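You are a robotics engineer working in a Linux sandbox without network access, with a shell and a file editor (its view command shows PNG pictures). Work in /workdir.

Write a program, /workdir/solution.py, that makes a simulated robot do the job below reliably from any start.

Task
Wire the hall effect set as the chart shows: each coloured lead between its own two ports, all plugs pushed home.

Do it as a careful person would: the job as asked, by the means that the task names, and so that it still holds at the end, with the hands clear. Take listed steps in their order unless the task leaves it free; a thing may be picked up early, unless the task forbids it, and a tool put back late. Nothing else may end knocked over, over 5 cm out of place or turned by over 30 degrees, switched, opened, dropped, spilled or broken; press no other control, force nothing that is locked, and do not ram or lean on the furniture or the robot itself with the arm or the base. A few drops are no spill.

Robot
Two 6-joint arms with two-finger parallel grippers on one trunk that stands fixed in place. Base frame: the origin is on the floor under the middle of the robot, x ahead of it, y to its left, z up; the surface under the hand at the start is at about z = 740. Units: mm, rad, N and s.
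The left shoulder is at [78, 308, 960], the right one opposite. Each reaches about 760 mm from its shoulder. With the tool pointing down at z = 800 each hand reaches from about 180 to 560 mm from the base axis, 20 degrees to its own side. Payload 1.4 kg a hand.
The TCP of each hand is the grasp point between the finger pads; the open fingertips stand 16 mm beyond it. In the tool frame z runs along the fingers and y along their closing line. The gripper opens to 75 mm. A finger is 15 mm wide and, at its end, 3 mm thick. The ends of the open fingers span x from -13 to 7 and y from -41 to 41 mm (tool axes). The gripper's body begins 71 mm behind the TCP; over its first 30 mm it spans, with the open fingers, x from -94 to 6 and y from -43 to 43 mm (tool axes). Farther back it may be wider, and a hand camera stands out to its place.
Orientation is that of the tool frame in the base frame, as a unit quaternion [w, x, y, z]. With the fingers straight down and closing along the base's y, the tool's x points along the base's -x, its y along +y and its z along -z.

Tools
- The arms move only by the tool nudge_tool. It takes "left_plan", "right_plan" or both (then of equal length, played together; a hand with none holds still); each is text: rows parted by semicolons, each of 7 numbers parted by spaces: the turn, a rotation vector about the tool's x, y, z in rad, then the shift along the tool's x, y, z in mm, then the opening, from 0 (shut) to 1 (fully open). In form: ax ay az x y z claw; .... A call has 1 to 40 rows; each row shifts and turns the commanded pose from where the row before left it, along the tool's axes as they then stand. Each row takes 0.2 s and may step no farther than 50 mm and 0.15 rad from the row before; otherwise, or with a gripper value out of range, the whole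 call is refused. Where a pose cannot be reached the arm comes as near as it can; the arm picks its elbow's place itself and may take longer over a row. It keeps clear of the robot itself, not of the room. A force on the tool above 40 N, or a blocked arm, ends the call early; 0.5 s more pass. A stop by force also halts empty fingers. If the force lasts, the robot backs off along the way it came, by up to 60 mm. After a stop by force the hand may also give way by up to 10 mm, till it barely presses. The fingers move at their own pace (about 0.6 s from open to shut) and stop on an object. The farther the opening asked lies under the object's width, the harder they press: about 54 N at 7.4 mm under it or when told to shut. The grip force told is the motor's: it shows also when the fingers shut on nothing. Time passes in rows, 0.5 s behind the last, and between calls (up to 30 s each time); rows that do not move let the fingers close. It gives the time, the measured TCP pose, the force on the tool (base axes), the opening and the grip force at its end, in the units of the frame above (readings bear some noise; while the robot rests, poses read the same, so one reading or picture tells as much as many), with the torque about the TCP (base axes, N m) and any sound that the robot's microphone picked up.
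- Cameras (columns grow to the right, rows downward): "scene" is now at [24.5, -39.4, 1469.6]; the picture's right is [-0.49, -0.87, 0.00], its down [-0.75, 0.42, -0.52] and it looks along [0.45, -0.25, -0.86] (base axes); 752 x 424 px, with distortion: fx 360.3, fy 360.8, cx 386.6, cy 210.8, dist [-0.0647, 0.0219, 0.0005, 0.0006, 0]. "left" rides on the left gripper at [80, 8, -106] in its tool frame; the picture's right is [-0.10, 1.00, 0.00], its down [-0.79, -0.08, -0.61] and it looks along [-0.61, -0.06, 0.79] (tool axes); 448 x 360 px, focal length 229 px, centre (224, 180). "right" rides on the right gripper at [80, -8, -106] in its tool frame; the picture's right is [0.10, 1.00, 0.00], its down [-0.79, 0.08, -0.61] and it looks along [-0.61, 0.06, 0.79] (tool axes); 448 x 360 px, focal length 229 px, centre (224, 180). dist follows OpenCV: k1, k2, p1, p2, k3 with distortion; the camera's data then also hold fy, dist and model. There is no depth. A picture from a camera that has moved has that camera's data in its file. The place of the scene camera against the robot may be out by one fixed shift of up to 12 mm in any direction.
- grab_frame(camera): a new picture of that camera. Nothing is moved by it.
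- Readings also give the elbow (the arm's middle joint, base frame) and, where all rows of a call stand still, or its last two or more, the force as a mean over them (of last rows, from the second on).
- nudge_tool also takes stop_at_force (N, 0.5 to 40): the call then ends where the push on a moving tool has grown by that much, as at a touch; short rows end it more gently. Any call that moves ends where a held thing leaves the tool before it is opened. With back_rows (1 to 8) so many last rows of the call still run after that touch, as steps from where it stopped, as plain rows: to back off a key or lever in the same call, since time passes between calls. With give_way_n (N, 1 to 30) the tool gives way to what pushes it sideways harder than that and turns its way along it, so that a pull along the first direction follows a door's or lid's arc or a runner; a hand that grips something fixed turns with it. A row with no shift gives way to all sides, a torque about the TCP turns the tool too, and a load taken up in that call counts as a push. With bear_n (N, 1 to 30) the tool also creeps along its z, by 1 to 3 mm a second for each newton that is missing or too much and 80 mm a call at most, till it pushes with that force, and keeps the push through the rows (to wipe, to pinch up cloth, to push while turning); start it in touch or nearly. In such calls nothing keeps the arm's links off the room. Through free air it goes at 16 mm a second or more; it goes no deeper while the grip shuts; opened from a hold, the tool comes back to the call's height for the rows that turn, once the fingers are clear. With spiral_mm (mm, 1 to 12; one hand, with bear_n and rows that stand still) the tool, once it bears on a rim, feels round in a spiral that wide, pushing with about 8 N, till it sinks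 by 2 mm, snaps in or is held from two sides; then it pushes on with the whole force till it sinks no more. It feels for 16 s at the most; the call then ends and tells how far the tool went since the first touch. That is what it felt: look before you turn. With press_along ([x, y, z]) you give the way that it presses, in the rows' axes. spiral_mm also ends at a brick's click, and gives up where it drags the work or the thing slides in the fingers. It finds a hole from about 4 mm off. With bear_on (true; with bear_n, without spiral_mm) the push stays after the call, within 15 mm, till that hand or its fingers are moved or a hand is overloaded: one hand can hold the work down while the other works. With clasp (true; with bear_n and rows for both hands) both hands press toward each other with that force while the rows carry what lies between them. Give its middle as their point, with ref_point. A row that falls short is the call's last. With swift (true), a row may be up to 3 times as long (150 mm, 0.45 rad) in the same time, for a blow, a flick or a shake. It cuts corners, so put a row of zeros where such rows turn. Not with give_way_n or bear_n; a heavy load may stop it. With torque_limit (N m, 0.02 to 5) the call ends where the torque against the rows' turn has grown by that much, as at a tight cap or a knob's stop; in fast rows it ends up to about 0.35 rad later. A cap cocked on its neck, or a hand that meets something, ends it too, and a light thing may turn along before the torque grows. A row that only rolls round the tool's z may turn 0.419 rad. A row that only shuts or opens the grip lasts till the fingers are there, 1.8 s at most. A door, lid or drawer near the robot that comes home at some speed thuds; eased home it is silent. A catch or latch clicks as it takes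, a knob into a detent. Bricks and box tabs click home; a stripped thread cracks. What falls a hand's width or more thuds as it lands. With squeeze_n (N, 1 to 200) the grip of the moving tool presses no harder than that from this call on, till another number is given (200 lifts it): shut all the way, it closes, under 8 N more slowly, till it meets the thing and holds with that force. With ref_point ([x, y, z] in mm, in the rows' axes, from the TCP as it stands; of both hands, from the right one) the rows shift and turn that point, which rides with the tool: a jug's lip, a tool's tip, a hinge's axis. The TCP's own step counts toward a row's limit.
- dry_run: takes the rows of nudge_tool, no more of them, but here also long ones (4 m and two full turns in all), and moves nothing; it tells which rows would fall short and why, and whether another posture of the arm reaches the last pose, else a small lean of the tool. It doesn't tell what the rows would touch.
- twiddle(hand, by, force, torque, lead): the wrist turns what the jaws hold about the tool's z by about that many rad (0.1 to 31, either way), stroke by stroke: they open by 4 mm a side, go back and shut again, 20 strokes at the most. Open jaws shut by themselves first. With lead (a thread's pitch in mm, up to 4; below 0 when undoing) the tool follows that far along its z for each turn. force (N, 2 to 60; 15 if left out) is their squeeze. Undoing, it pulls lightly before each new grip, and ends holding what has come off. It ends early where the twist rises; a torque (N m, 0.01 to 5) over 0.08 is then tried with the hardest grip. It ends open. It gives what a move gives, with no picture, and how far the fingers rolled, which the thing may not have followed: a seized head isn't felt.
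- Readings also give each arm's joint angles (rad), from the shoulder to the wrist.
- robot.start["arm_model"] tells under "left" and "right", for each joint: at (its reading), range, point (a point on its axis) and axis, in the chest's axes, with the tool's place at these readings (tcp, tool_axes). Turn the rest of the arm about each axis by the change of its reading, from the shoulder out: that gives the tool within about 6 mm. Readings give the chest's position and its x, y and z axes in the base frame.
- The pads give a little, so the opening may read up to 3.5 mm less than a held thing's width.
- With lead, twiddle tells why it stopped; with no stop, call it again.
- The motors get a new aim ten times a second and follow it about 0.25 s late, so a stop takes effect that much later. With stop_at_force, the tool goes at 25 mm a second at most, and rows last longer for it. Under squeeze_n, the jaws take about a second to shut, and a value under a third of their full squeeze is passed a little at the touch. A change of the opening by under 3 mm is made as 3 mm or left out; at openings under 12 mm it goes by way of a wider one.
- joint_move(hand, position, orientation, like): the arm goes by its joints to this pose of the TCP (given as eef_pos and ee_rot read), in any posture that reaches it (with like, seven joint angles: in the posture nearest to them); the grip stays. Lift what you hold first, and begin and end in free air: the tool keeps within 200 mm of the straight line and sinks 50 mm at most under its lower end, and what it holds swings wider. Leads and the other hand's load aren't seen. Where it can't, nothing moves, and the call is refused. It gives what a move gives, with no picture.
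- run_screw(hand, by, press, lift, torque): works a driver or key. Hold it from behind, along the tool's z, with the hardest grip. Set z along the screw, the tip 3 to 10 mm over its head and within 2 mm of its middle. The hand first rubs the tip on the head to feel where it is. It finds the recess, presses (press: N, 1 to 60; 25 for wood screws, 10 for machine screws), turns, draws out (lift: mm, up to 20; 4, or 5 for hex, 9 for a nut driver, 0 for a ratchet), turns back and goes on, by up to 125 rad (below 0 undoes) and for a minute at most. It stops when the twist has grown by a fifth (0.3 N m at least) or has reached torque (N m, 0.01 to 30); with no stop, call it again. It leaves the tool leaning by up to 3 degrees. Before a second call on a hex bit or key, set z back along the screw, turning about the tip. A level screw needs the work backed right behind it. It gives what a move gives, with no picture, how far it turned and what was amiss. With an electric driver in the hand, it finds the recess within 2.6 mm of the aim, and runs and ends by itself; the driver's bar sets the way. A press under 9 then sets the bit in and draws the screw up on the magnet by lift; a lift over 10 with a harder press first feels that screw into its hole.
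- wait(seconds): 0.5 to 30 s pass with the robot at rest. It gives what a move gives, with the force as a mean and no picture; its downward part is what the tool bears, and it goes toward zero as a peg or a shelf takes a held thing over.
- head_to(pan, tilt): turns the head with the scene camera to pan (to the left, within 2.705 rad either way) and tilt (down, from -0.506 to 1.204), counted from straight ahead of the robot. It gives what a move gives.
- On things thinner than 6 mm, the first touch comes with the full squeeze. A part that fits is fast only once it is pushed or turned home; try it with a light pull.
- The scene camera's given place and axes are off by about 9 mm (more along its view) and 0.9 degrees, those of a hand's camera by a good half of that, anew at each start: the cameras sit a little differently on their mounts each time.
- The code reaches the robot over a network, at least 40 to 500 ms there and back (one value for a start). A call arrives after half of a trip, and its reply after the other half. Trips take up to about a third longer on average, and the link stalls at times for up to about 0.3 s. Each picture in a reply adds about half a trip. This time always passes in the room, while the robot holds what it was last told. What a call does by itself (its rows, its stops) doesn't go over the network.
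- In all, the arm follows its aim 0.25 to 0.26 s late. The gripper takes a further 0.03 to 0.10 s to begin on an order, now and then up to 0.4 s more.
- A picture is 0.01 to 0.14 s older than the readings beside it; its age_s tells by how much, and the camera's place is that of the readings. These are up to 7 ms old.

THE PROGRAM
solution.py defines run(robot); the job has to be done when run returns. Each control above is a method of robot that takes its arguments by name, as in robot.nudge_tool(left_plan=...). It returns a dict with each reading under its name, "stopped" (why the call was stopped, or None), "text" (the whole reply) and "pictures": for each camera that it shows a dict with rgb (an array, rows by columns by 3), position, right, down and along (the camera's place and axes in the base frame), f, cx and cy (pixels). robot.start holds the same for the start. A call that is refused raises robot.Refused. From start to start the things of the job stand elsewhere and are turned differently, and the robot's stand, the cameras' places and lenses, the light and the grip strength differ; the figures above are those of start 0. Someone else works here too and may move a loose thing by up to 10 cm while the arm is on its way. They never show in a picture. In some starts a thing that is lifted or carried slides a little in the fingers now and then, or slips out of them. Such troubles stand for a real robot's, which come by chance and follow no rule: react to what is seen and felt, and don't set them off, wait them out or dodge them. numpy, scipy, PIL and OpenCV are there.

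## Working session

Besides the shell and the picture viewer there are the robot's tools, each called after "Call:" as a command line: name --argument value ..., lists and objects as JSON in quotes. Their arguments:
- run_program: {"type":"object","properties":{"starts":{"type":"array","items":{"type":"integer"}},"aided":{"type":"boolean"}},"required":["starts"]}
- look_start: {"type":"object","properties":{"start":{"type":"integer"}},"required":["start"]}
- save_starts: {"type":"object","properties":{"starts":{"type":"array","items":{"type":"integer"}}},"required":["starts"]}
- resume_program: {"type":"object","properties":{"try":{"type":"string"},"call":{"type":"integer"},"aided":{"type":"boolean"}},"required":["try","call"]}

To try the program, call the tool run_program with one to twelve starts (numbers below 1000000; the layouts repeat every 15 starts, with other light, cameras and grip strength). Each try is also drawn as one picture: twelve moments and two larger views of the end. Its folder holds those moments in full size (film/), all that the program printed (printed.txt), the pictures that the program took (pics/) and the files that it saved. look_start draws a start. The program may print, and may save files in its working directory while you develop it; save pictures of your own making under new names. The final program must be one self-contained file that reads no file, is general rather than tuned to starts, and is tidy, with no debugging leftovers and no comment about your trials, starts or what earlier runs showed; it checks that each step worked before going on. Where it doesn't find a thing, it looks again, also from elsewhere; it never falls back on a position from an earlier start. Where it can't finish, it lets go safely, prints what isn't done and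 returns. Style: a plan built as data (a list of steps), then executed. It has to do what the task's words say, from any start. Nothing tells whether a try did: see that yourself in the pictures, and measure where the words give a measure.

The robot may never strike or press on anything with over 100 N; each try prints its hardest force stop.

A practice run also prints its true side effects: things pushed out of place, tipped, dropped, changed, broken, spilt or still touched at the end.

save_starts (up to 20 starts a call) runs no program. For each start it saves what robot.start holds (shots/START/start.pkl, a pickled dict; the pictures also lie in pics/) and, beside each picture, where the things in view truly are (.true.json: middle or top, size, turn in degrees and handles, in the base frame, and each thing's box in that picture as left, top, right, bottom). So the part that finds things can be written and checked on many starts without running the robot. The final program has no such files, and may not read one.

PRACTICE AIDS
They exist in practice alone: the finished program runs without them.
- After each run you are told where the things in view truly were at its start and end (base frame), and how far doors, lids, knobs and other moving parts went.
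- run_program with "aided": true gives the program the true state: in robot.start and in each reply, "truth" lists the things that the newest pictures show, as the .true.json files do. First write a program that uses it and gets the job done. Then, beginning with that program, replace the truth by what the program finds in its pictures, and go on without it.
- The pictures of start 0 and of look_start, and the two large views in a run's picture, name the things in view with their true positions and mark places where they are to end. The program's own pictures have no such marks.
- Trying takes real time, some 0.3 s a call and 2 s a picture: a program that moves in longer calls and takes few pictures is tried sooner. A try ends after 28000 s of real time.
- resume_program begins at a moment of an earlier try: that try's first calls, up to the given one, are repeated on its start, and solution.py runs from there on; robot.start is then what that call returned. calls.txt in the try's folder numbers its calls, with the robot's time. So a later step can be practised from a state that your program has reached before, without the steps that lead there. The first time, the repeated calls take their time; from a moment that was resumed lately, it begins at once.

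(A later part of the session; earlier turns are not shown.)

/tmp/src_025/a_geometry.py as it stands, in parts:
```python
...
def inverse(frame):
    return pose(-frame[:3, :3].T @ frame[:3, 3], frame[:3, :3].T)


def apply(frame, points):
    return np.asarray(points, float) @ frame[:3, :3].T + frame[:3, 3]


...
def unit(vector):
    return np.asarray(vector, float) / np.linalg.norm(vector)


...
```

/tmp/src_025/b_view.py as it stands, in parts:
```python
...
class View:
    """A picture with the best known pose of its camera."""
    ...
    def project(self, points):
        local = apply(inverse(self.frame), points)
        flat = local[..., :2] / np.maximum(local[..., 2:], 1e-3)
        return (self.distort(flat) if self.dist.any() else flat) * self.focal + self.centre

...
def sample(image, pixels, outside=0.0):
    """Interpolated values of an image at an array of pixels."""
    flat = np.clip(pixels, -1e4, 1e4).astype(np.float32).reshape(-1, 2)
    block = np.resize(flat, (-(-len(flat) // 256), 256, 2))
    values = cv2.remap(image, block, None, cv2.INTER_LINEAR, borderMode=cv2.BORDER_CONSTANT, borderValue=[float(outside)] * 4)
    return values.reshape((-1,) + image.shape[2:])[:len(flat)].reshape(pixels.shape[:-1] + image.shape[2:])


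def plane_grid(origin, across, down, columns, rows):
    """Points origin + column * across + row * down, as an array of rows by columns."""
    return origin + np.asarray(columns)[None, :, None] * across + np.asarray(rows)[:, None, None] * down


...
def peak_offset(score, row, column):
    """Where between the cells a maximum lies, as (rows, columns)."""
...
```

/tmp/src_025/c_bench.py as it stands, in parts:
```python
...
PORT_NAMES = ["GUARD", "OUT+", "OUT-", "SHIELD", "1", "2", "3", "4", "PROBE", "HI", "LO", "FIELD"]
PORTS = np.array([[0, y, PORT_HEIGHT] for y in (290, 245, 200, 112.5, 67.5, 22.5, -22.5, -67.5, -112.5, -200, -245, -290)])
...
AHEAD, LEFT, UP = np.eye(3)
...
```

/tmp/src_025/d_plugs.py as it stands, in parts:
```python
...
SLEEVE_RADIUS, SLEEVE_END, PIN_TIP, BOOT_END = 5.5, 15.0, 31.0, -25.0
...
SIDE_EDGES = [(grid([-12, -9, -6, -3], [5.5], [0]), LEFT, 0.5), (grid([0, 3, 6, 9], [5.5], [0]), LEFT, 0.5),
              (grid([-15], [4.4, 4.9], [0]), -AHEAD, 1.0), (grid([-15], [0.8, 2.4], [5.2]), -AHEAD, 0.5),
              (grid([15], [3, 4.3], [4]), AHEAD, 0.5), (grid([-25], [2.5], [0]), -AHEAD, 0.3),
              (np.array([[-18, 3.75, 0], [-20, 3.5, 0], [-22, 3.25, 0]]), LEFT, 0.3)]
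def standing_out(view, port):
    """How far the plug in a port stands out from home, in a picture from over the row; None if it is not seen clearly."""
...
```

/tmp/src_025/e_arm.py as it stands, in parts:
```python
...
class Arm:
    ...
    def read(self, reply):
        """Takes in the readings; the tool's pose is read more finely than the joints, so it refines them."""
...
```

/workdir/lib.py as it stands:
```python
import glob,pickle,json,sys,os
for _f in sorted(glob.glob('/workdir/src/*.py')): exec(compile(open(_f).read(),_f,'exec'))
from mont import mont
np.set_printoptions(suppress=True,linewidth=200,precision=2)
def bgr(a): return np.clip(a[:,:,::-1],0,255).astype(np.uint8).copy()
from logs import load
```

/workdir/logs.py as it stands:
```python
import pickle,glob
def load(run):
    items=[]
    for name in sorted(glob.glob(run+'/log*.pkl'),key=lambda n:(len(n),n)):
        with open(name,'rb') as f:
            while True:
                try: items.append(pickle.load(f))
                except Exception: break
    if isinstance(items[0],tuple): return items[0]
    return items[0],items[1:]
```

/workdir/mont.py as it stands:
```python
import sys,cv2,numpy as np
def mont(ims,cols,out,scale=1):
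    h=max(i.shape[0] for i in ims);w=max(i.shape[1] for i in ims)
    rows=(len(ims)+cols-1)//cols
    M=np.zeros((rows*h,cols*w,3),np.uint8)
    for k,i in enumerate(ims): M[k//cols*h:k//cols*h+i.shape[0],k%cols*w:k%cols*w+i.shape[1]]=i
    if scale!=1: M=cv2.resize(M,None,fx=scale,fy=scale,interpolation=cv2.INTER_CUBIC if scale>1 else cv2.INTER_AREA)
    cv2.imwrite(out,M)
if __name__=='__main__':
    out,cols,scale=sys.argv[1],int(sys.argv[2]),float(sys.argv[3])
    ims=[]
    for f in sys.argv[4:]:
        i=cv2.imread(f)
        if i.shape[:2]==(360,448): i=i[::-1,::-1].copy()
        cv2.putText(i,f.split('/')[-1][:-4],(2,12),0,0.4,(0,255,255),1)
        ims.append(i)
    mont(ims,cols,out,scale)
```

View /workdir/v/a.png

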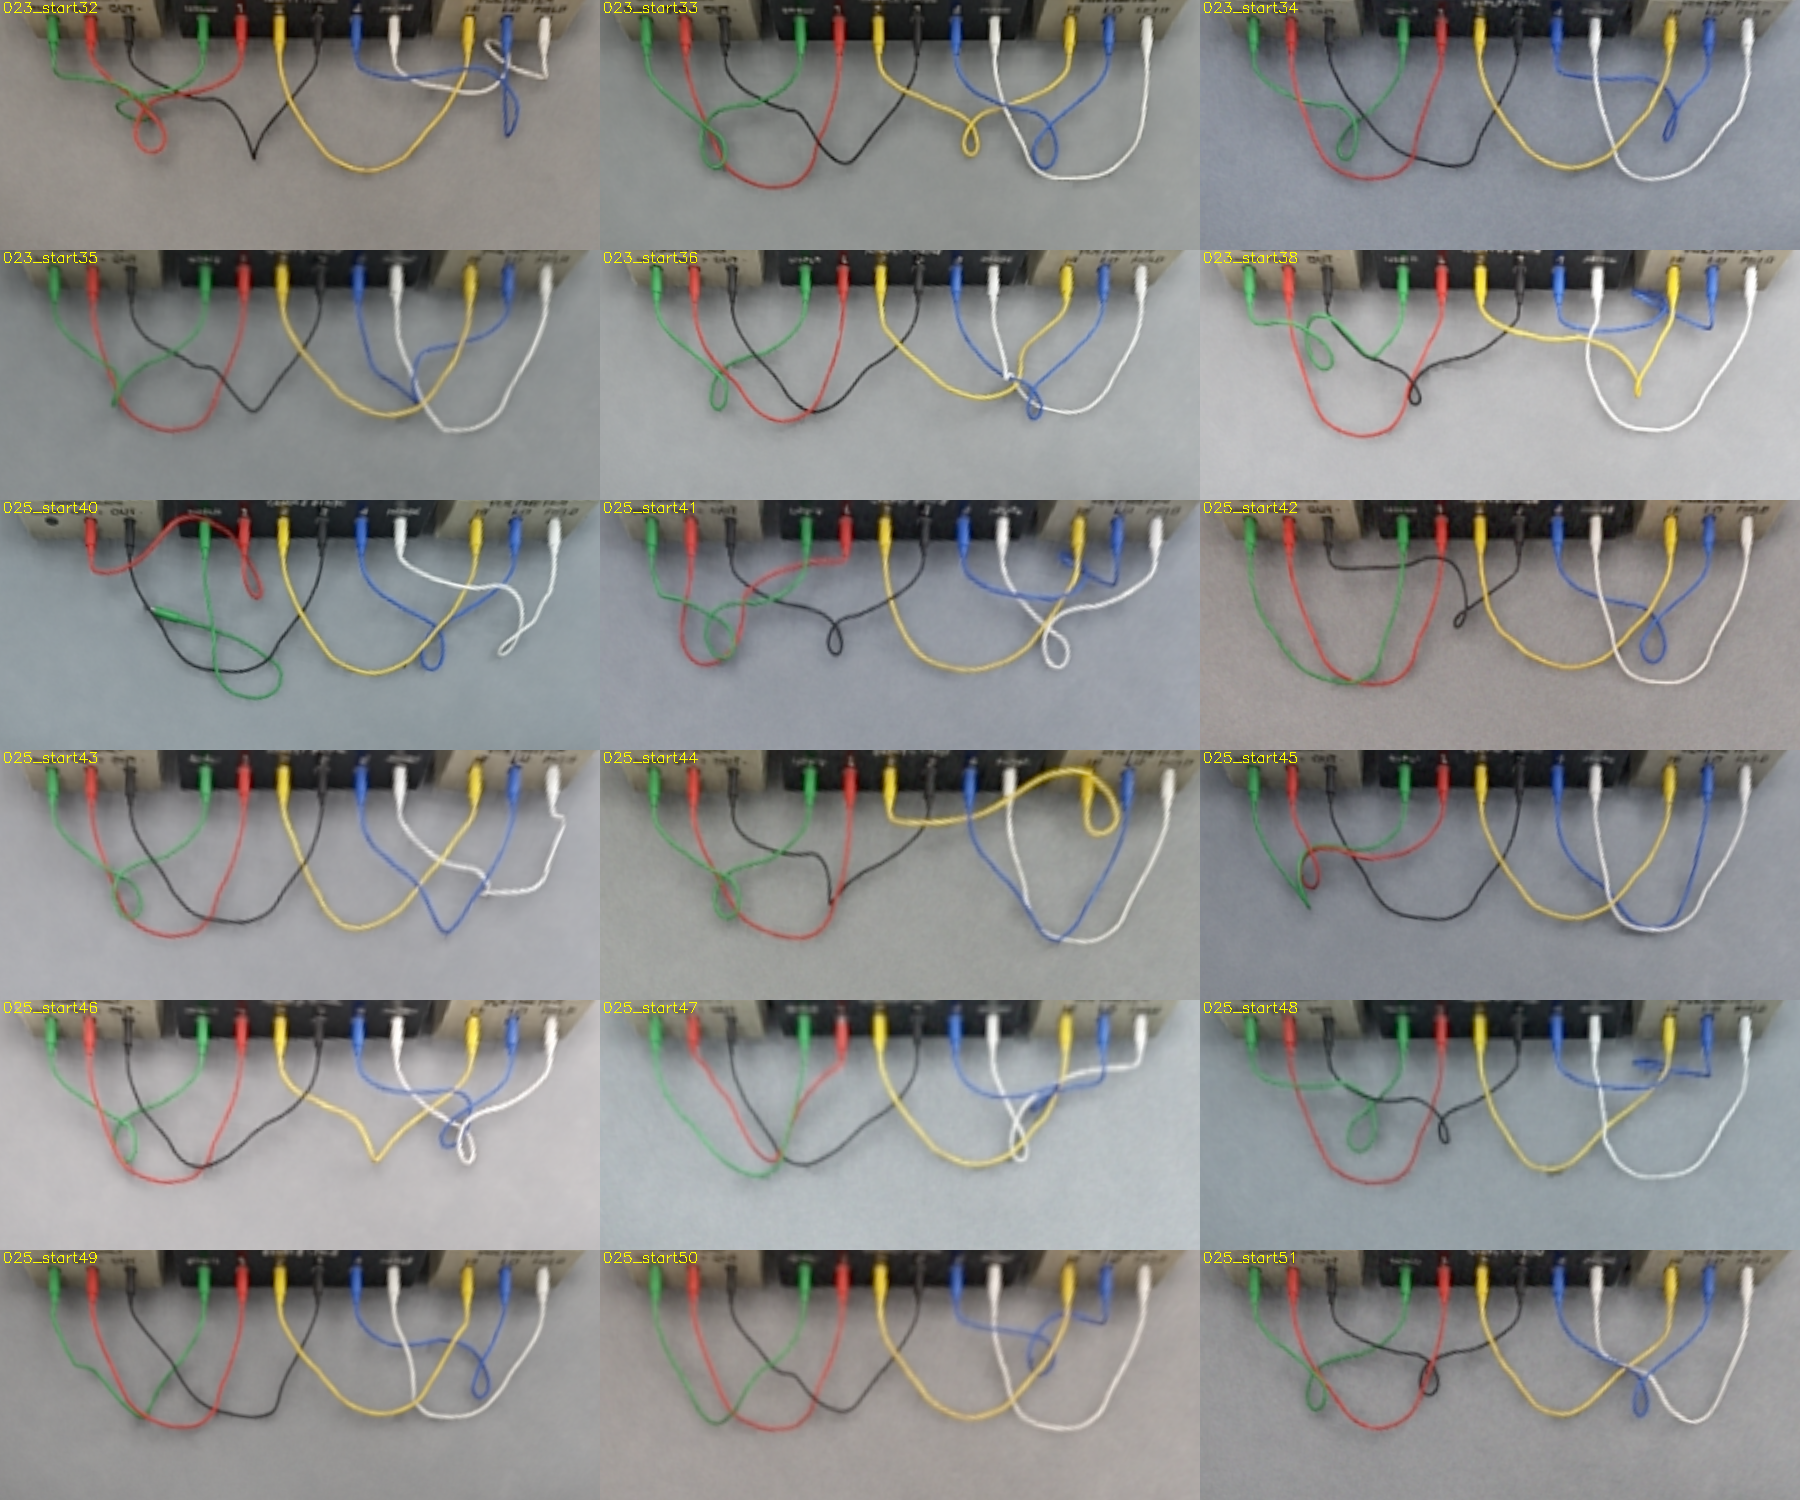

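```bash
cd /workdir && cat > hand.py <<'EOF'
import re,glob,sys
Y=(290, 245, 200, 112.5, 67.5, 22.5, -22.5, -67.5, -112.5, -200, -245, -290)
for pre in sys.argv[1:]:
  for run in sorted(glob.glob('runs/'+pre+'_*')):
    seq={};col=None
    for line in open(run+'/printed.txt'):
        m=re.match(r'\[.*\] (\w+) (.*)',line)
        if not m: continue
        a,r=m.groups()
        if a=='pick':
            m=re.match(r'(\w+) (\w+) (\w+) at (-?\d+), (-?\d+), turned (-?\d+).*back (\w+)',r); col=m[2]
            seq.setdefault(col,[]).append(f"{m[1][0].upper()}{'c' if m[3]=='cord' else ''}{'b' if m[7]=='True' else ''}({m[5]},{m[6]}°)")
        elif a=='lift_out': seq[col].append('lift%.0f'%float(r.strip('[]').split()[1]))
        elif a=='insert' and len(seq[col])<14: seq[col].append('>%.0f'%Y[int(r)])
        elif a in('set_down','draw_out'): seq[col].append(a[:3]+re.search(r'at -?\d+, (-?\d+)',r)[1])
    print(run[5:])
    for c,s in seq.items(): print('   ',c[:5].ljust(6),' '.join(s)[:150])
EOF
python3 hand.py 023 025
```

```text
023_start32
    black  R(-4,7°) >-22 L(-90,6°) >200
    white  L(112,0°) lift-52 >-112 R(-68,62°) >-290
    red    R(65,15°) lift4 >68 set0 L(48,-9°) >68 L(-31,-63°) >245
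    yello  L(-140,-19°) lift-98 >22 R(-58,-53°) >-200
    green  R(-371,-33°) lift36 >112 L(26,-117°) >290
    blue   L(292,14°) lift-5 >-68 R(-27,78°) >-245
023_start33
    red    L(58,3°) >68 L(145,7°) >245
    black  R(-35,-12°) >-22 L(-123,-2°) >200
    green  R(-232,3°) lift-43 >112 L(-90,-49°) >290
    yello  R(-183,27°) lift-59 >-200 R(-134,75°) >22
    white  L(-26,-61°) lift-52 >-112 R(-61,33°) Rc(-136,26°) dra-285 R(-284,-27°) >-290
    blue   L(201,22°) lift-41 >-68 R(-11,50°) >-245
023_start34
    green  R(-309,-6°) lift-61 >112 L(-75,-30°) >290
    black  R(-120,6°) lift82 >-22 Rc(60,32°) dra-45 Rc(-27,34°) dra36 L(72,13°) >200
    red    L(250,-7°) lift55 >245 L(83,-47°) Lc(128,-50°) dra255 L(286,43°) Lc(247,32°) dra75 L(70,-6°) >68
    blue   L(301,3°) set-75 L(-78,-57°) set-30 L(-28,-34°) set-75 L(-79,-42°) set-30 L(-31,-27°) lift40 >-68 Rc(42,51°) dra-188 Rb(-184,-74°) Rc(-87,-27°) dra-77
    white  R(39,29°) lift-305 >-112 set-90 R(-98,103°) >-112 Rc(-246,-20°) dra-275 R(-355,-72°) >-290
    yello  R(-237,-25°) lift-13 >-200 R(-32,38°) >22
023_start35
    red    L(248,3°) >245 R(163,5°) >68
    black  R(-42,-7°) >-22 R(-125,-7°) >200
    white  R(131,-5°) lift-261 >-112 set-30 R(-268,-31°) >-290 R(-46,79°) >-112
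    green  R(-303,11°) lift15 >112 L(-30,-38°) >290
    blue   L(393,5°) lift-8 >-68 set-30 R(-29,-21°) >-68 R(62,70°) >-245
    yello  R(-164,-12°) lift-1 >-200 R(14,39°) >22
023_start36
    green  R(-330,26°) lift48 >112 L(42,-19°) >290
    white  R(64,-6°) lift-326 >-112 R(-293,-27°) >-290
    black  R(-11,0°) lift158 >-22 L(76,30°) >200
    red    L(208,-24°) Lc(239,-20°) dra270 L(258,7°) lift-10 >245 L(34,-60°) L(34,-60°) Lc(122,-44°) dra87 L(4,-54°) >68
    yello  Rc(-258,-1°) dra-105 R(-111,5°) R(-157,-49°) lift0 set-154 R(-75,-3°) lift-48 >22 R(-74,-35°) >-200
    blue   L(328,-29°) lift-10 >-68 R(29,35°) >-245
023_start38
    red    L(275,-3°) >245 L(190,0°) >68
    black  R(-5,2°) >-22 R(-92,7°) >200
    blue   L(395,25°) lift-7 >-68 R(-10,99°) >-245
    green  R(-301,-7°) lift48 >112 L(40,-54°) L(40,-54°) >290 set300 L(310,22°) >290
    white  L(138,-36°) lift9 set136 Lc(183,-36°) dra-45 R(-14,29°) lift-288 >-112 R(-256,-29°) >-290
    yello  L(-93,-49°) lift-85 >22 Rc(97,25°) dra-75 R(-43,11°) R(-44,10°) Lc(-31,-39°) dra0 R(13,-18°) R(12,-18°) Rc(24,14°) dra-169 L(-146,-94°) Rcb(-74,-142°)
025_start40
    blue   L(325,-17°) lift37 >-68 R(86,35°) >-245
    black  R(14,1°) lift173 >-22 L(164,33°) >200
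    red    L(286,2°) lift323 >245 R(372,74°) >68
    green  R(-333,9°) lift266 >112 >112 >112 >112 >112 >112 >112 >112 >112 >112 >112 >112
    yello  R(-257,-33°) lift-32 >-200 R(-40,46°) >22
    white  L(-55,-55°) lift53 >-112 R(76,23°) R(76,23°) Rc(11,39°) dra-193 Rc(-202,24°) dra-285 set-194 Rc(-154,-43°) dra-187 R(-252,-7°) >-290
025_start41
    white  R(-61,9°) >-112 R(22,7°) >-290
    yello  Rc(-211,2°) dra-285 R(-300,-3°) lift30 >-200 R(26,51°) >22
    red    L(154,-21°) lift53 >245 R(130,-34°) >68
    black  Rc(-197,-2°) dra30 R(25,14°) lift187 >-22 R(73,77°) >200
    blue   L(363,-6°) lift7 >-68 R(1,81°) R(1,81°) >-245
    green  R(-232,-11°) lift182 >112 Lb(207,97°) Rc(147,97°) dra135 L(152,25°) >290
025_start42
    black  R(-20,2°) >-22 R(-104,0°) >200
    blue   L(283,0°) lift-25 >-68 R(4,38°) >-245
    yello  R(-252,-17°) lift4 >-200 R(-45,26°) R(-45,26°) Rc(-109,61°) dra-135 R(-139,-11°) >22
    red    L(247,19°) >245 L(161,-9°) >68
    white  R(49,26°) lift-268 >-112 R(-310,-41°) >-290
    green  R(-297,-17°) lift51 >112 L(83,-53°) Lc(149,-23°) dra277 L(240,-17°) L(240,-17°) Lc(258,-9°) dra315 L(307,6°) >290
025_start43
    white  R(105,-5°) >-112 Rc(105,55°) dra-240 Rb(-199,-91°) set-360 Rb(-348,93°) set15 R(2,-74°) >-290
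    red    R(149,12°) >68 L(232,27°) >245
    yello  R(-258,17°) lift31 >-200 R(-4,36°) >22
    green  R(-341,-18°) lift197 >112 R(193,89°) >290
    black  R(-57,-27°) R(-57,-27°) lift171 >-22 L(145,38°) >200
    blue   R(276,34°) lift-195 >-68 R(-232,-36°) R(-232,-36°) Rc(-197,-39°) dra-180 R(-200,-72°) >-245
025_start44
    black  R(-124,-10°) >-22 R(-213,-15°) >200
    white  R(8,-7°) R(8,-7°) Lc(98,-2°) dra180 R(187,-2°) lift-325 >-112 R(-325,-9°) >-290
    yello  L(-67,-102°) L(-67,-101°) Lc(13,-59°) dra15 L(-65,-99°) lift163 >22 R(167,19°) >-200
    red    R(117,30°) >68 L(155,42°) >245
    green  R(-281,-1°) lift31 >112 L(-35,-31°) >290
    blue   R(220,27°) lift-228 >-68 R(-262,-49°) >-245
025_start45
    black  R(-75,0°) >-22 L(11,-10°) Rb(14,179°) set-30 R(-22,105°) >200
    green  R(-226,-9°) lift266 >112 L(221,60°) >290
    blue   R(200,2°) L(285,3°) set-15 R(-19,-37°) lift-228 >-68 R(-200,-29°) >-245
    red    R(74,10°) lift-16 >68 L(-9,-57°) >245
    white  R(111,-9°) R(110,-9°) Lc(120,-10°) dra8 R(0,-21°) R(27,31°) Rc(2,5°) dra-60 R(-49,-11°) lift-357 >-112 R(-341,-62°) >-290
    yello  R(-284,-10°) lift-33 >-200 R(-82,36°) >22
025_start46
    yello  R(-183,-5°) >-200 R(-270,-2°) >22
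    green  R(-343,-25°) lift86 >112 L(61,-27°) >290
    white  R(29,-1°) >-112 R(110,46°) >-290
    blue   L(403,13°) lift8 >-68 R(29,33°) >-245
    red    L(272,15°) lift55 >245 L(150,-31°) >68
    black  R(-25,-2°) lift174 >-22 L(170,51°) R(169,51°) Rc(119,41°) dra150 L(174,37°) >200
025_start47
    white  R(26,6°) >-112 R(110,30°) Rc(72,37°) dra-180 Rb(-170,-101°) set-60 R(-67,-73°) >-290
    black  R(-507,7°) Rb(-508,-179°) R(-3,5°) lift144 >-22 L(61,-11°) >200
    red    R(36,78°) lift4 >68 Lc(-89,-62°) dra-15 L(-51,-24°) >68 set30 L(29,0°) >68 set28 L(36,-7°) lift250 set35 Lc(81,-76°) dra-60 L(-14,34°) set-15 R(-14,27
    yello  R(-217,-18°) lift4 >-200 R(-3,31°) >22
    green  R(-367,-31°) lift36 >112 L(-6,-63°) >290
    blue   L(289,13°) lift-5 >-68 R(32,89°) >-245
025_start48
    red    L(57,3°) >68 L(143,5°) >245
    black  R(-35,-12°) >-22 L(-121,-2°) >200
    green  R(-229,5°) lift-27 >112 L(-58,-41°) >290
    yello  R(-182,26°) lift-43 >-200 R(-66,42°) >22
    white  L(21,-55°) Lc(87,-48°) dra30 L(34,-3°) lift-5 >-112 set-150 R(-153,-24°) >-290 R(59,60°) R(59,60°) Rc(-37,94°) dra-195 R(-189,-21°)
    blue   L(276,22°) lift-6 >-68 R(2,75°) >-245
025_start49
    green  R(-305,-2°) lift-76 >112 L(-81,-41°) >290
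    black  R(-120,6°) lift81 >-22 L(72,25°) >200
    red    L(247,-6°) lift56 set249 Lc(287,-15°) L(172,-25°) Lc(281,-10°) dra345 L(348,9°) lift56 >245 L(68,-23°) >68
    blue   L(296,11°) set-75 L(-83,-55°) set-30 L(-34,-30°) set-75 L(-82,-39°) set-105 L(-99,-50°) set-30 L(-34,-23°) set-120 L(-122,-55°) lift40 Rc(72,43°) Rc(5
    white  R(39,39°) lift-305 >-112 R(-257,-12°) >-290
    yello  R(-163,-23°) lift-13 >-200 set-105 R(-73,54°) R(-101,3°) Rc(-107,3°) dra-315 R(-280,27°) >-200 R(-98,19°) >22
025_start50
    red    L(247,6°) >245 R(163,3°) >68
    black  R(-40,-5°) >-22 R(-124,-7°) >200
    white  R(50,-10°) R(132,-7°) lift-261 >-112 set-30 R(-252,-36°) >-290 R(-41,70°) >-112
    green  R(-301,11°) lift250 >112 L(222,57°) R(222,57°) R(222,57°) >290
    blue   L(391,5°) lift-9 >-68 R(-1,134°) >-245
    yello  R(-164,-13°) lift-1 >-200 R(29,48°) R(29,48°) Rc(-18,51°) dra-30 R(-24,29°) >22 >22 >22 >22
025_start51
    green  R(-335,24°) lift48 >112 L(51,-21°) >290
    white  R(65,-7°) lift-342 >-112 R(-363,-63°) >-290
    black  R(-13,-1°) lift158 >-22 R(67,72°) >200
    red    L(211,-26°) Lc(241,-19°) dra270 L(265,9°) lift-10 >245 L(35,-72°) >68
    yello  Rc(-178,-3°) dra-105 R(-134,-42°) lift16 >-200 R(-80,36°) >22
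    blue   L(330,-29°) lift6 >-68 R(28,23°) >-245
```

```bash
cd /workdir && cat > gd.py <<'EOF'
# gd.py PREFIX : dataset of along-the-row pictures -> gaps_PREFIX.pkl
from lib import *
import glob
COL={0:'green',3:'green',1:'red',4:'red',2:'black',6:'black',5:'yellow',9:'yellow',7:'blue',10:'blue',8:'white',11:'white'}
D=[]
for run in sorted(glob.glob('runs/'+sys.argv[1]+'_*')):
    st,LOG=load(run)
    for l in LOG:
        if l['kind']=='pic' and 'frame' in l:
            v=View(l['pic'],l['frame']); eye=v.frame[:3,3]
            if abs(v.frame[1,2])<0.5 or eye[0]<-50 or l['args'][0][0]: continue
            ports={}
            for p in range(12):
                d=(PORTS[p,1]-eye[1])*np.sign(v.frame[1,2])
                if 40<d<192:
                    T=[t['centre'] for t in l['truth'] or [] if t['name']==COL[p]+' plug' and abs(apply(inverse(l['bench']),t['centre'])[1]-PORTS[p,1])<22 and abs(t['centre'][2]-775)<6]
                    ports[p]=(25-(T[0][0]-18)%50) if T else None
            g=min(ports,key=lambda p:abs(PORTS[p,1]-eye[1]))//3
            D.append(dict(run=run[5:].replace('start',''),call=l['call'],pic=l['pic'],frame=l['frame'],ports={p:t for p,t in ports.items() if p//3==g}))
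pickle.dump(D,open(f'gaps_{sys.argv[1]}.pkl','wb')); print(len(D))
EOF
python3 gd.py 025
cat > ge.py <<'EOF'
from lib import *
D=pickle.load(open('gaps_025.pkl','rb'))
if len(sys.argv)>1: exec(open(sys.argv[1]).read())
R={}
for d in D:
    v=View(d['pic'],d['frame']); o={p:standing_out(v,p) for p in d['ports']}
    d['o']=o
    home=[o[p] for p in o if o[p] is not None and not d['ports'][p]]
    for p in o:
        if not d['ports'][p]: R.setdefault(p,[]).append(np.nan if o[p] is None else o[p]-np.median(home) if len(home)==3 else np.inf)
for p,r in sorted(R.items()):
    r=np.array(r); f=r[np.isfinite(r)]
    print(PORT_NAMES[p].ljust(7),len(r),'unclear',np.isnan(r).sum(),'mean %.2f sd %.2f min %.2f max %.2f'%(f.mean(),f.std(),f.min(),f.max()))
for d in D:
    o=d['o']; vals=[x for x in o.values() if x is not None]
    if any(d['ports'].values()) or (vals and np.ptp(vals)>1.0): print(d['run'],d['call'],*[f"{PORT_NAMES[p]}[{d['ports'][p]}] "+('?' if o[p] is None else '%.2f'%o[p]) for p in o])
EOF
python3 ge.py
```

```text
256
GUARD   52 unclear 8 mean -0.22 sd 0.36 min -1.06 max 0.46
OUT+    52 unclear 2 mean 0.03 sd 0.12 min -0.20 max 0.48
OUT-    52 unclear 0 mean 0.23 sd 0.38 min -0.45 max 0.93
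SHIELD  89 unclear 4 mean 0.04 sd 1.44 min -1.71 max 3.34
1       57 unclear 1 mean -0.07 sd 0.23 min -0.77 max 0.36
2       89 unclear 44 mean 0.49 sd 0.52 min -0.34 max 1.43
3       53 unclear 0 mean -0.05 sd 0.12 min -0.74 max 0.01
4       51 unclear 1 mean -0.04 sd 0.09 min -0.30 max 0.32
PROBE   50 unclear 5 mean 0.48 sd 0.31 min -0.21 max 1.07
HI      62 unclear 20 mean 0.05 sd 0.23 min -0.32 max 0.66
LO      62 unclear 2 mean -0.11 sd 0.16 min -0.52 max 0.21
FIELD   54 unclear 4 mean 0.12 sd 0.25 min -0.46 max 0.81
025_40 1054 SHIELD[None] 2.94 1[0.0] -0.40 2[0.0] -0.74
025_40 1057 SHIELD[None] 3.57 1[0.0] 0.14 2[0.0] 0.80
025_40 1727 SHIELD[None] 2.97 1[0.0] -0.41 2[0.0] 0.14
025_40 1730 SHIELD[None] 3.63 1[0.0] 0.99 2[0.0] 0.86
025_40 2451 SHIELD[None] 3.60 1[0.0] 0.20 2[0.0] ?
025_40 2454 SHIELD[None] 3.50 1[0.0] 0.25 2[0.0] 1.02
025_40 2457 SHIELD[None] 3.76 1[0.0] 1.09 2[0.0] 1.19
025_40 3139 SHIELD[None] 3.21 1[0.0] -0.19 2[0.0] 0.34
025_40 3142 SHIELD[None] 3.60 1[0.0] 0.25 2[0.0] 0.84
025_41 463 SHIELD[None] -1.13 1[0.0] 0.29 2[0.0] 0.01
025_41 469 SHIELD[None] -0.48 1[0.0] 0.84 2[0.0] 0.87
025_41 507 SHIELD[None] -1.54 1[0.0] -0.28 2[0.0] -0.47
025_42 480 3[0.0] 0.11 4[1.0] 0.64 PROBE[0.0] 1.01
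025_42 483 3[0.0] 1.09 4[1.0] 1.50 PROBE[0.0] 1.22
025_44 445 SHIELD[None] -0.14 1[0.0] 0.90 2[0.0] ?
025_46 443 SHIELD[None] 0.02 1[0.0] 0.12 2[0.0] 1.15
025_46 450 3[0.0] -0.67 4[0.0] -0.54 PROBE[1.0] 1.50
025_46 453 3[0.0] -0.06 4[0.0] -0.07 PROBE[1.0] ?
025_46 456 3[0.0] -0.73 4[0.0] -0.60 PROBE[1.0] 1.45
025_46 477 3[0.0] -0.67 4[0.0] 0.39 PROBE[0.0] 0.07
025_46 483 3[0.0] -0.87 4[0.0] -0.69 PROBE[0.0] 0.29
025_47 693 SHIELD[None] -0.67 1[7.0] 6.17 2[0.0] ?
025_47 696 SHIELD[None] -0.67 1[7.0] 6.12 2[0.0] ?
025_47 699 SHIELD[None] -0.83 1[7.0] 6.07 2[0.0] ?
025_47 702 SHIELD[None] -0.93 1[7.0] 5.89 2[0.0] ?
025_47 723 SHIELD[None] -0.60 1[7.0] 6.18 2[0.0] ?
025_47 726 SHIELD[None] -0.60 1[7.0] 6.12 2[0.0] ?
025_47 729 SHIELD[None] -0.45 1[7.0] 6.30 2[0.0] ?
025_47 732 SHIELD[None] -0.57 1[7.0] 6.29 2[0.0] ?
025_47 743 HI[0.0] -0.83 LO[0.0] -1.49 FIELD[1.0] -0.12
025_47 746 HI[0.0] -1.10 LO[0.0] -1.09 FIELD[1.0] -0.54
025_47 936 SHIELD[None] -0.07 1[7.0] 6.74 2[0.0] ?
025_47 939 SHIELD[None] 0.18 1[7.0] 6.81 2[0.0] ?
025_47 942 SHIELD[None] -0.30 1[7.0] 6.52 2[0.0] ?
025_47 945 SHIELD[None] -0.33 1[7.0] 6.45 2[0.0] ?
025_47 966 SHIELD[None] -0.13 1[7.0] 6.98 2[0.0] ?
025_47 969 SHIELD[None] 0.36 1[7.0] 7.08 2[0.0] ?
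025_47 972 SHIELD[None] 0.13 1[7.0] 7.04 2[0.0] ?
025_47 975 SHIELD[None] -0.26 1[7.0] 6.52 2[0.0] ?
025_47 986 HI[0.0] -1.20 LO[0.0] -1.43 FIELD[1.0] -0.82
025_47 989 HI[0.0] -1.20 LO[0.0] -1.36 FIELD[1.0] -0.05
025_47 1103 SHIELD[None] 0.34 1[7.0] 7.02 2[0.0] ?
025_47 1106 SHIELD[None] 0.28 1[7.0] 7.06 2[0.0] ?
025_47 1109 SHIELD[None] -0.04 1[7.0] 6.78 2[0.0] ?
025_47 1112 SHIELD[None] -0.07 1[7.0] 6.83 2[0.0] ?
025_47 1133 SHIELD[None] 0.26 1[7.0] 6.98 2[0.0] ?
025_47 1136 SHIELD[None] 0.58 1[7.0] 7.40 2[0.0] ?
025_47 1139 SHIELD[None] -0.37 1[7.0] 6.40 2[0.0] ?
025_47 1142 SHIELD[None] -0.05 1[7.0] 6.56 2[0.0] ?
025_47 1153 HI[0.0] -0.46 LO[0.0] -1.34 FIELD[1.0] -0.77
025_47 1156 HI[0.0] -1.13 LO[0.0] -1.16 FIELD[1.0] 0.02
025_47 1264 SHIELD[None] 0.48 1[7.0] 7.17 2[0.0] ?
025_47 1267 SHIELD[None] 1.12 1[7.0] 7.89 2[0.0] ?
025_47 1270 SHIELD[None] 0.28 1[7.0] 7.06 2[0.0] ?
025_47 1273 SHIELD[None] 0.43 1[7.0] ? 2[0.0] ?
025_47 1294 SHIELD[None] 0.50 1[7.0] 7.27 2[0.0] ?
025_47 1297 SHIELD[None] 0.72 1[7.0] 7.42 2[0.0] ?
025_47 1300 SHIELD[None] 0.37 1[7.0] 7.12 2[0.0] ?
025_47 1303 SHIELD[None] 0.32 1[7.0] ? 2[0.0] ?
025_47 1317 HI[0.0] -0.19 LO[0.0] -0.86 FIELD[1.0] 0.50
025_47 1320 HI[0.0] -1.04 LO[0.0] -1.29 FIELD[1.0] 0.06
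025_50 441 GUARD[None] -2.22 OUT+[0.0] -1.83 OUT-[0.0] -1.15
025_50 444 GUARD[None] -2.20 OUT+[0.0] -1.47 OUT-[0.0] -0.71
025_50 465 GUARD[None] -2.30 OUT+[0.0] -1.83 OUT-[0.0] -1.27
025_50 468 GUARD[None] -0.98 OUT+[0.0] -0.37 OUT-[0.0] 0.24
025_50 472 SHIELD[None] -2.87 1[0.0] -1.20 2[0.0] -0.86
025_50 475 SHIELD[None] -1.98 1[0.0] -2.15 2[0.0] -0.88
025_50 496 SHIELD[None] -3.03 1[0.0] -1.36 2[0.0] -1.16
025_50 499 SHIELD[None] -2.64 1[0.0] -1.81 2[0.0] -0.64
025_50 503 3[0.0] 0.65 4[0.0] 0.79 PROBE[0.0] 1.82
025_50 509 3[0.0] -0.61 4[0.0] -0.58 PROBE[0.0] 0.48
025_50 592 GUARD[None] -1.78 OUT+[0.0] -1.36 OUT-[0.0] -0.56
025_50 595 GUARD[None] -1.76 OUT+[0.0] -1.18 OUT-[0.0] -0.59
025_50 616 GUARD[None] -1.87 OUT+[0.0] -1.29 OUT-[0.0] -0.46
025_50 619 GUARD[None] -1.49 OUT+[0.0] -0.96 OUT-[0.0] -0.24
025_50 623 SHIELD[None] -2.37 1[0.0] -1.39 2[0.0] -0.40
025_50 626 SHIELD[None] -2.18 1[0.0] -1.43 2[0.0] -0.11
025_50 647 SHIELD[None] -1.69 1[0.0] -1.24 2[0.0] -0.04
025_50 650 SHIELD[None] -2.42 1[0.0] -1.63 2[0.0] -0.20
025_50 709 GUARD[None] -2.10 OUT+[0.0] -1.57 OUT-[0.0] -0.78
025_50 712 GUARD[None] -1.56 OUT+[0.0] -0.50 OUT-[0.0] -0.38
025_50 733 GUARD[None] -1.63 OUT+[0.0] -1.20 OUT-[0.0] -0.51
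025_50 736 GUARD[None] -1.52 OUT+[0.0] -0.75 OUT-[0.0] -0.14
025_50 740 SHIELD[None] -1.76 1[0.0] -1.41 2[0.0] -0.41
025_50 743 SHIELD[None] -2.45 1[0.0] -1.70 2[0.0] -0.47
025_50 764 SHIELD[None] -1.68 1[0.0] -0.02 2[0.0] 0.37
025_50 767 SHIELD[None] -2.50 1[0.0] -1.78 2[0.0] -0.42
025_50 822 GUARD[None] -1.14 OUT+[0.0] -0.63 OUT-[0.0] 0.11
025_50 825 GUARD[None] -1.44 OUT+[0.0] -0.49 OUT-[0.0] -0.17
025_50 846 GUARD[None] -1.97 OUT+[0.0] -1.45 OUT-[0.0] -0.52
025_50 849 GUARD[None] -2.10 OUT+[0.0] -1.42 OUT-[0.0] -0.86
025_50 853 SHIELD[None] -2.29 1[0.0] -0.57 2[0.0] -0.39
025_50 856 SHIELD[None] -1.87 1[0.0] -1.24 2[0.0] -0.01
025_50 894 SHIELD[None] -1.54 1[0.0] -0.81 2[0.0] -0.16
025_50 897 SHIELD[None] -1.31 1[0.0] -1.31 2[0.0] 0.02
```

```bash
cd /workdir && cat > gw.py <<'EOF'
# gw.py run:call ... : crops with the fitted outline
from lib import *
D=pickle.load(open('gaps_025.pkl','rb'))
if os.path.exists('so.py'): exec(open('so.py').read())
ims=[]
for a in sys.argv[1:]:
    r,c=a.split(':'); d=next(d for d in D if d['run']==r and d['call']>=int(c))
    v=View(d['pic'],d['frame']); eye=v.frame[:3,3]
    for p in d['ports']:
        side=unit(np.cross(eye-PORTS[p],AHEAD)); o=standing_out(v,p)
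        g=plane_grid(PORTS[p],AHEAD,side,np.arange(-50,14,.125),np.arange(-14,14,.125))
        im=bgr(np.clip(sample(v.rgb,v.project(g))/255,0,1)**.8*255)
        if o is not None:
            for x in (-40,-30,0): im[::6,int((x-o+50)*8)]=(255,0,255)
        cv2.putText(im,f"{a} {PORT_NAMES[p]} {o if o is None else round(o,2)} [{d['ports'][p]}]",(2,12),0,.45,(0,255,255),1); ims.append(im)
mont(ims,3,'v/a.png')
EOF
python3 gw.py 025_50:623 025_47:693 025_42:470 025_46:450 025_50:503 025_48:480
```

```text
(no output)
```

View /workdir/v/a.png

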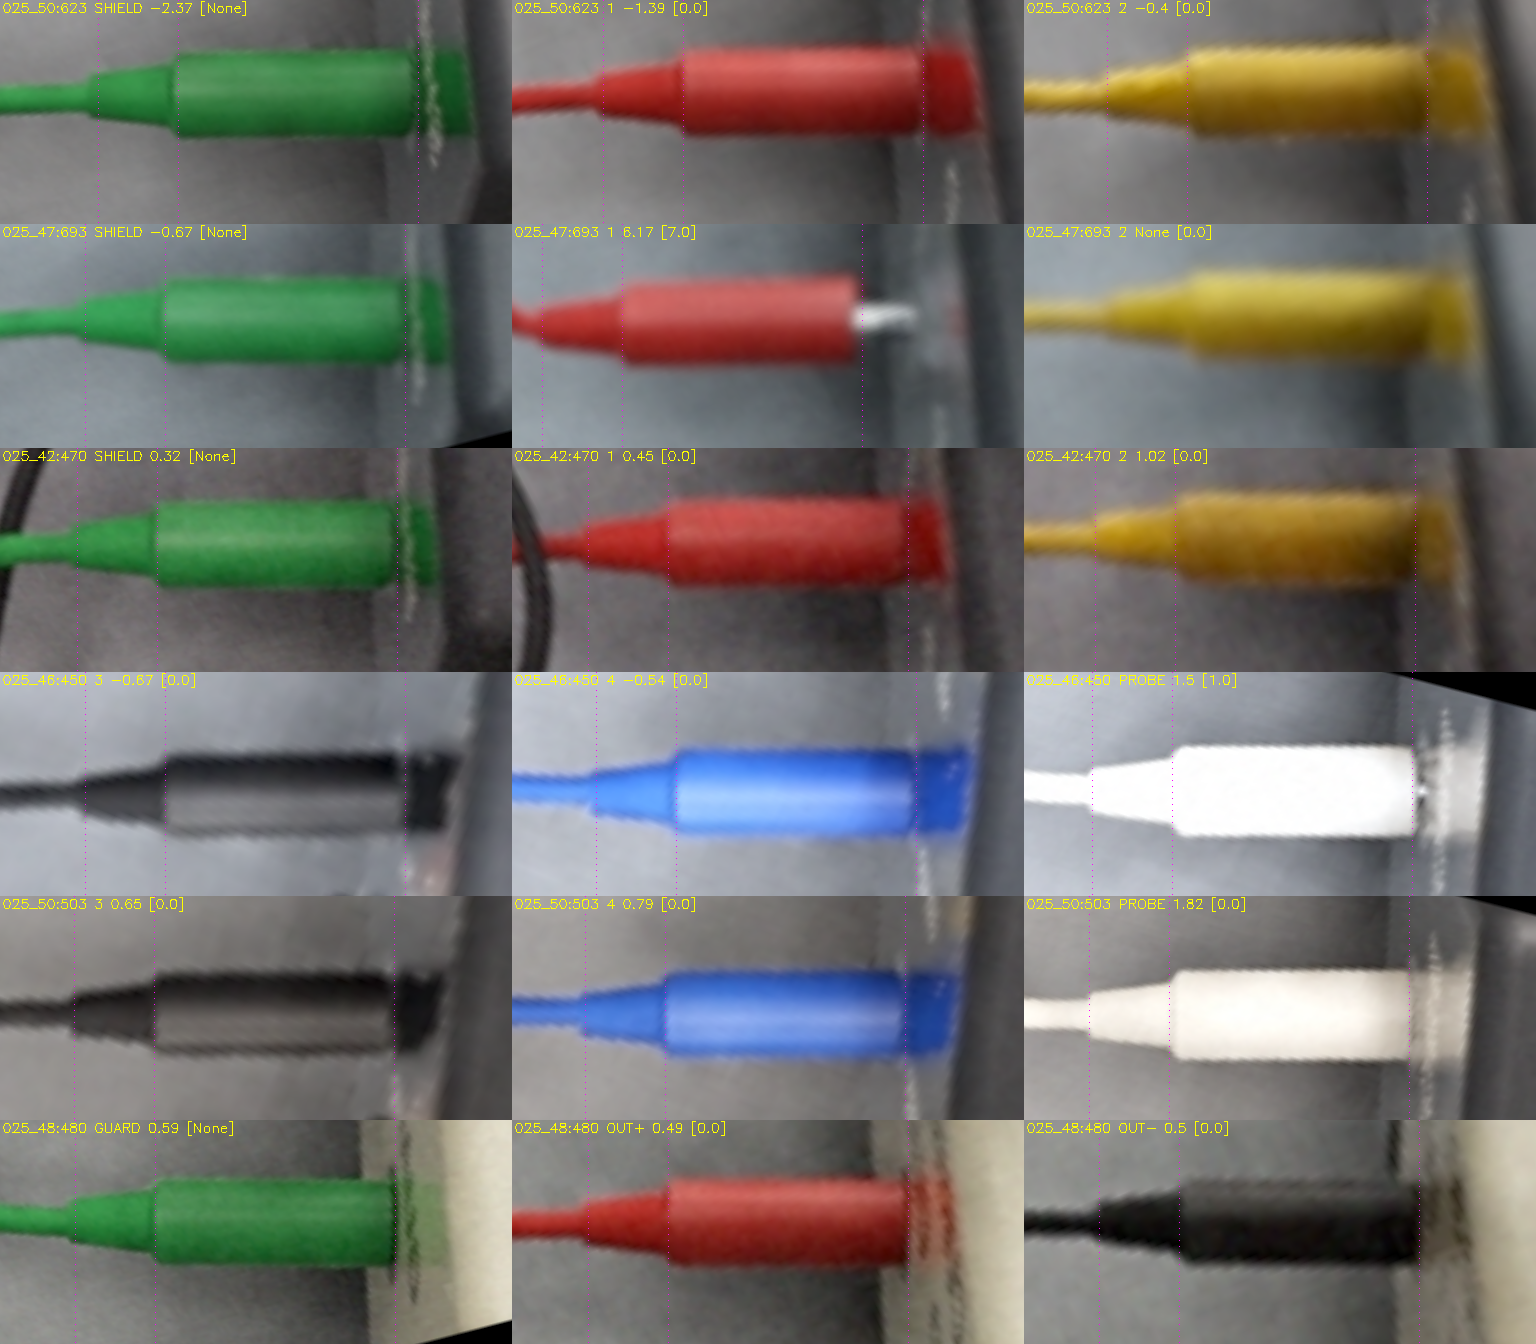

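```bash
cd /workdir && grep -c press_again runs/025_*/printed.txt | tr '\n' ' '; echo; cat > ge2.py <<'EOF'
from lib import *
D=pickle.load(open('gaps_025.pkl','rb'))
def fit(view, port):
    side = unit(np.cross(view.frame[:3, 3] - PORTS[port], AHEAD))
    outs, fits = np.arange(-6, 15, 0.2), 0.0
    middles = plane_grid(PORTS[port] - AHEAD * SLEEVE_END, -AHEAD, side, outs, np.arange(-9, 9, 0.3))[:, :, None]
    for (points, outward, weight), way in itertools.product(SIDE_EDGES, (-1, 1)):
        axes = np.array([AHEAD, side * way, np.cross(AHEAD, side)])
        inside, outside = (sample(view.rgb, view.project(middles + (points + outward * d) @ axes)) for d in (-0.7, 0.7))
        step = np.linalg.norm(((inside - outside) / (inside + outside + 40).mean(axis=-1, keepdims=True)).mean(axis=2), axis=-1)
        fits = fits + weight * step / (step + 0.25) / (2 * sum(weight for *_, weight in SIDE_EDGES))
    row, column = np.unravel_index(fits.argmax(), fits.shape)
    return outs[column] + 0.2 * peak_offset(fits, row, column)[1], fits.max(), fits.max()- fits[:, np.abs(outs - outs[column]) > 1.6].max(), fits.max()- fits[:, np.abs(outs - outs[column]) > 2.6].max()
def slope(view,ports,z):
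    ys=np.arange(-60,61.,2); sl=np.arange(-0.05,0.05,0.001); E=[]
    for s in sl:
        g=plane_grid(PORTS[ports[1]]*[0,1,0]+UP*z,AHEAD,LEFT+AHEAD*s,np.arange(-6,6,0.3),ys)
        im=sample(np.log(view.grey+20),view.project(g),np.nan)
        E.append(np.nansum(np.nanmean(np.diff(im,axis=1),axis=0)**2))
    return sl[np.argmax(E)]
for d in D:
    v=View(d['pic'],d['frame']); d['f']={p:fit(v,p) for p in d['ports']}
    P=list(d['ports']); d['s']=[slope(v,P,z) for z in (70,0)] if len(P)==3 else None
    del d['pic']
pickle.dump(D,open('ge2.pkl','wb'))
EOF
python3 ge2.py 2>&1 | grep -v -i warn | tail -3; cat > ge3.py <<'EOF'
from lib import *
D=[d for d in pickle.load(open('ge2.pkl','rb')) if d['s']]
for k in (None,0,1):
  R={}
  for d in D:
    if any(d['ports'].values()) or (d['run']=='025_40' and 3 in d['ports']) or (d['run']=='025_40' and 0 in d['ports']): continue
    o={p:f[0]+(0 if k is None else d['s'][k]*PORTS[p,1]) for p,f in d['f'].items()}
    for p in o: R.setdefault(p,[]).append((o[p]-np.median(list(o.values())),o[p]-min(o.values()),*d['f'][p][1:]))
  print('slope',k)
  for p,r in sorted(R.items()):
    r=np.array(r); print('  ',PORT_NAMES[p].ljust(7),len(r),'mean %.2f sd %.2f max-over-min %.2f'%(r[:,0].mean(),r[:,0].std(),r[:,1].max()), 'fit min %.2f margin min %.3f %.3f'%tuple(r[:,2:].min(0)) if k is None else '')
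EOF
python3 ge3.py
```

```text
runs/025_start40/printed.txt:0 runs/025_start41/printed.txt:2 runs/025_start42/printed.txt:1 runs/025_start43/printed.txt:0 runs/025_start44/printed.txt:0 runs/025_start45/printed.txt:0 runs/025_start46/printed.txt:1 runs/025_start47/printed.txt:5 runs/025_start48/printed.txt:1 runs/025_start49/printed.txt:1 runs/025_start50/printed.txt:10 runs/025_start51/printed.txt:0 
slope None
   GUARD   44 mean -0.19 sd 0.37 max-over-min 0.60 fit min 0.42 margin min 0.077 0.090
   OUT+    44 mean 0.02 sd 0.14 max-over-min 1.06 fit min 0.41 margin min 0.027 0.113
   OUT-    44 mean 0.22 sd 0.37 max-over-min 1.49 fit min 0.45 margin min 0.051 0.118
   SHIELD  48 mean -0.19 sd 2.13 max-over-min 14.54 fit min 0.30 margin min 0.016 0.016
   1       48 mean 0.01 sd 0.16 max-over-min 1.71 fit min 0.39 margin min 0.038 0.051
   2       48 mean 0.50 sd 0.49 max-over-min 2.23 fit min 0.34 margin min 0.022 0.054
   3       48 mean -0.05 sd 0.11 max-over-min 0.30 fit min 0.47 margin min 0.106 0.131
   4       48 mean -0.04 sd 0.09 max-over-min 1.06 fit min 0.39 margin min 0.044 0.127
   PROBE   48 mean 0.51 sd 0.31 max-over-min 1.17 fit min 0.32 margin min 0.014 0.014
   HI      54 mean 0.27 sd 1.61 max-over-min 11.97 fit min 0.31 margin min 0.007 0.007
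   LO      54 mean -0.13 sd 0.17 max-over-min 0.55 fit min 0.39 margin min 0.067 0.080
   FIELD   54 mean 0.12 sd 0.23 max-over-min 0.97 fit min 0.34 margin min 0.043 0.044
slope 0
   GUARD   44 mean -0.49 sd 0.78 max-over-min 1.52 
   OUT+    44 mean 0.01 sd 0.09 max-over-min 2.10 
   OUT-    44 mean 0.51 sd 0.78 max-over-min 4.31 
   SHIELD  48 mean -0.24 sd 2.14 max-over-min 14.59 
   1       48 mean -0.00 sd 0.16 max-over-min 1.57 
   2       48 mean 0.54 sd 0.39 max-over-min 1.78 
   3       48 mean 0.03 sd 0.09 max-over-min 0.68 
   4       48 mean -0.12 sd 0.14 max-over-min 0.79 
   PROBE   48 mean 0.28 sd 0.27 max-over-min 0.85 
   HI      54 mean 0.88 sd 1.80 max-over-min 11.41 
   LO      54 mean -0.06 sd 0.14 max-over-min 2.75 
   FIELD   54 mean -0.36 sd 1.06 max-over-min 2.83 
slope 1
   GUARD   44 mean 0.07 sd 0.13 max-over-min 0.73 
   OUT+    44 mean 0.02 sd 0.15 max-over-min 0.74 
   OUT-    44 mean -0.04 sd 0.16 max-over-min 0.42 
   SHIELD  48 mean -0.03 sd 2.14 max-over-min 14.72 
   1       48 mean 0.00 sd 0.22 max-over-min 1.35 
   2       48 mean 0.33 sd 0.33 max-over-min 1.46 
   3       48 mean 0.02 sd 0.36 max-over-min 3.63 
   4       48 mean -0.07 sd 0.12 max-over-min 1.39 
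   PROBE   48 mean 0.39 sd 0.42 max-over-min 2.29 
   HI      54 mean 0.17 sd 1.58 max-over-min 11.72 
   LO      54 mean -0.11 sd 0.17 max-over-min 0.50 
   FIELD   54 mean 0.27 sd 0.23 max-over-min 0.92 
```

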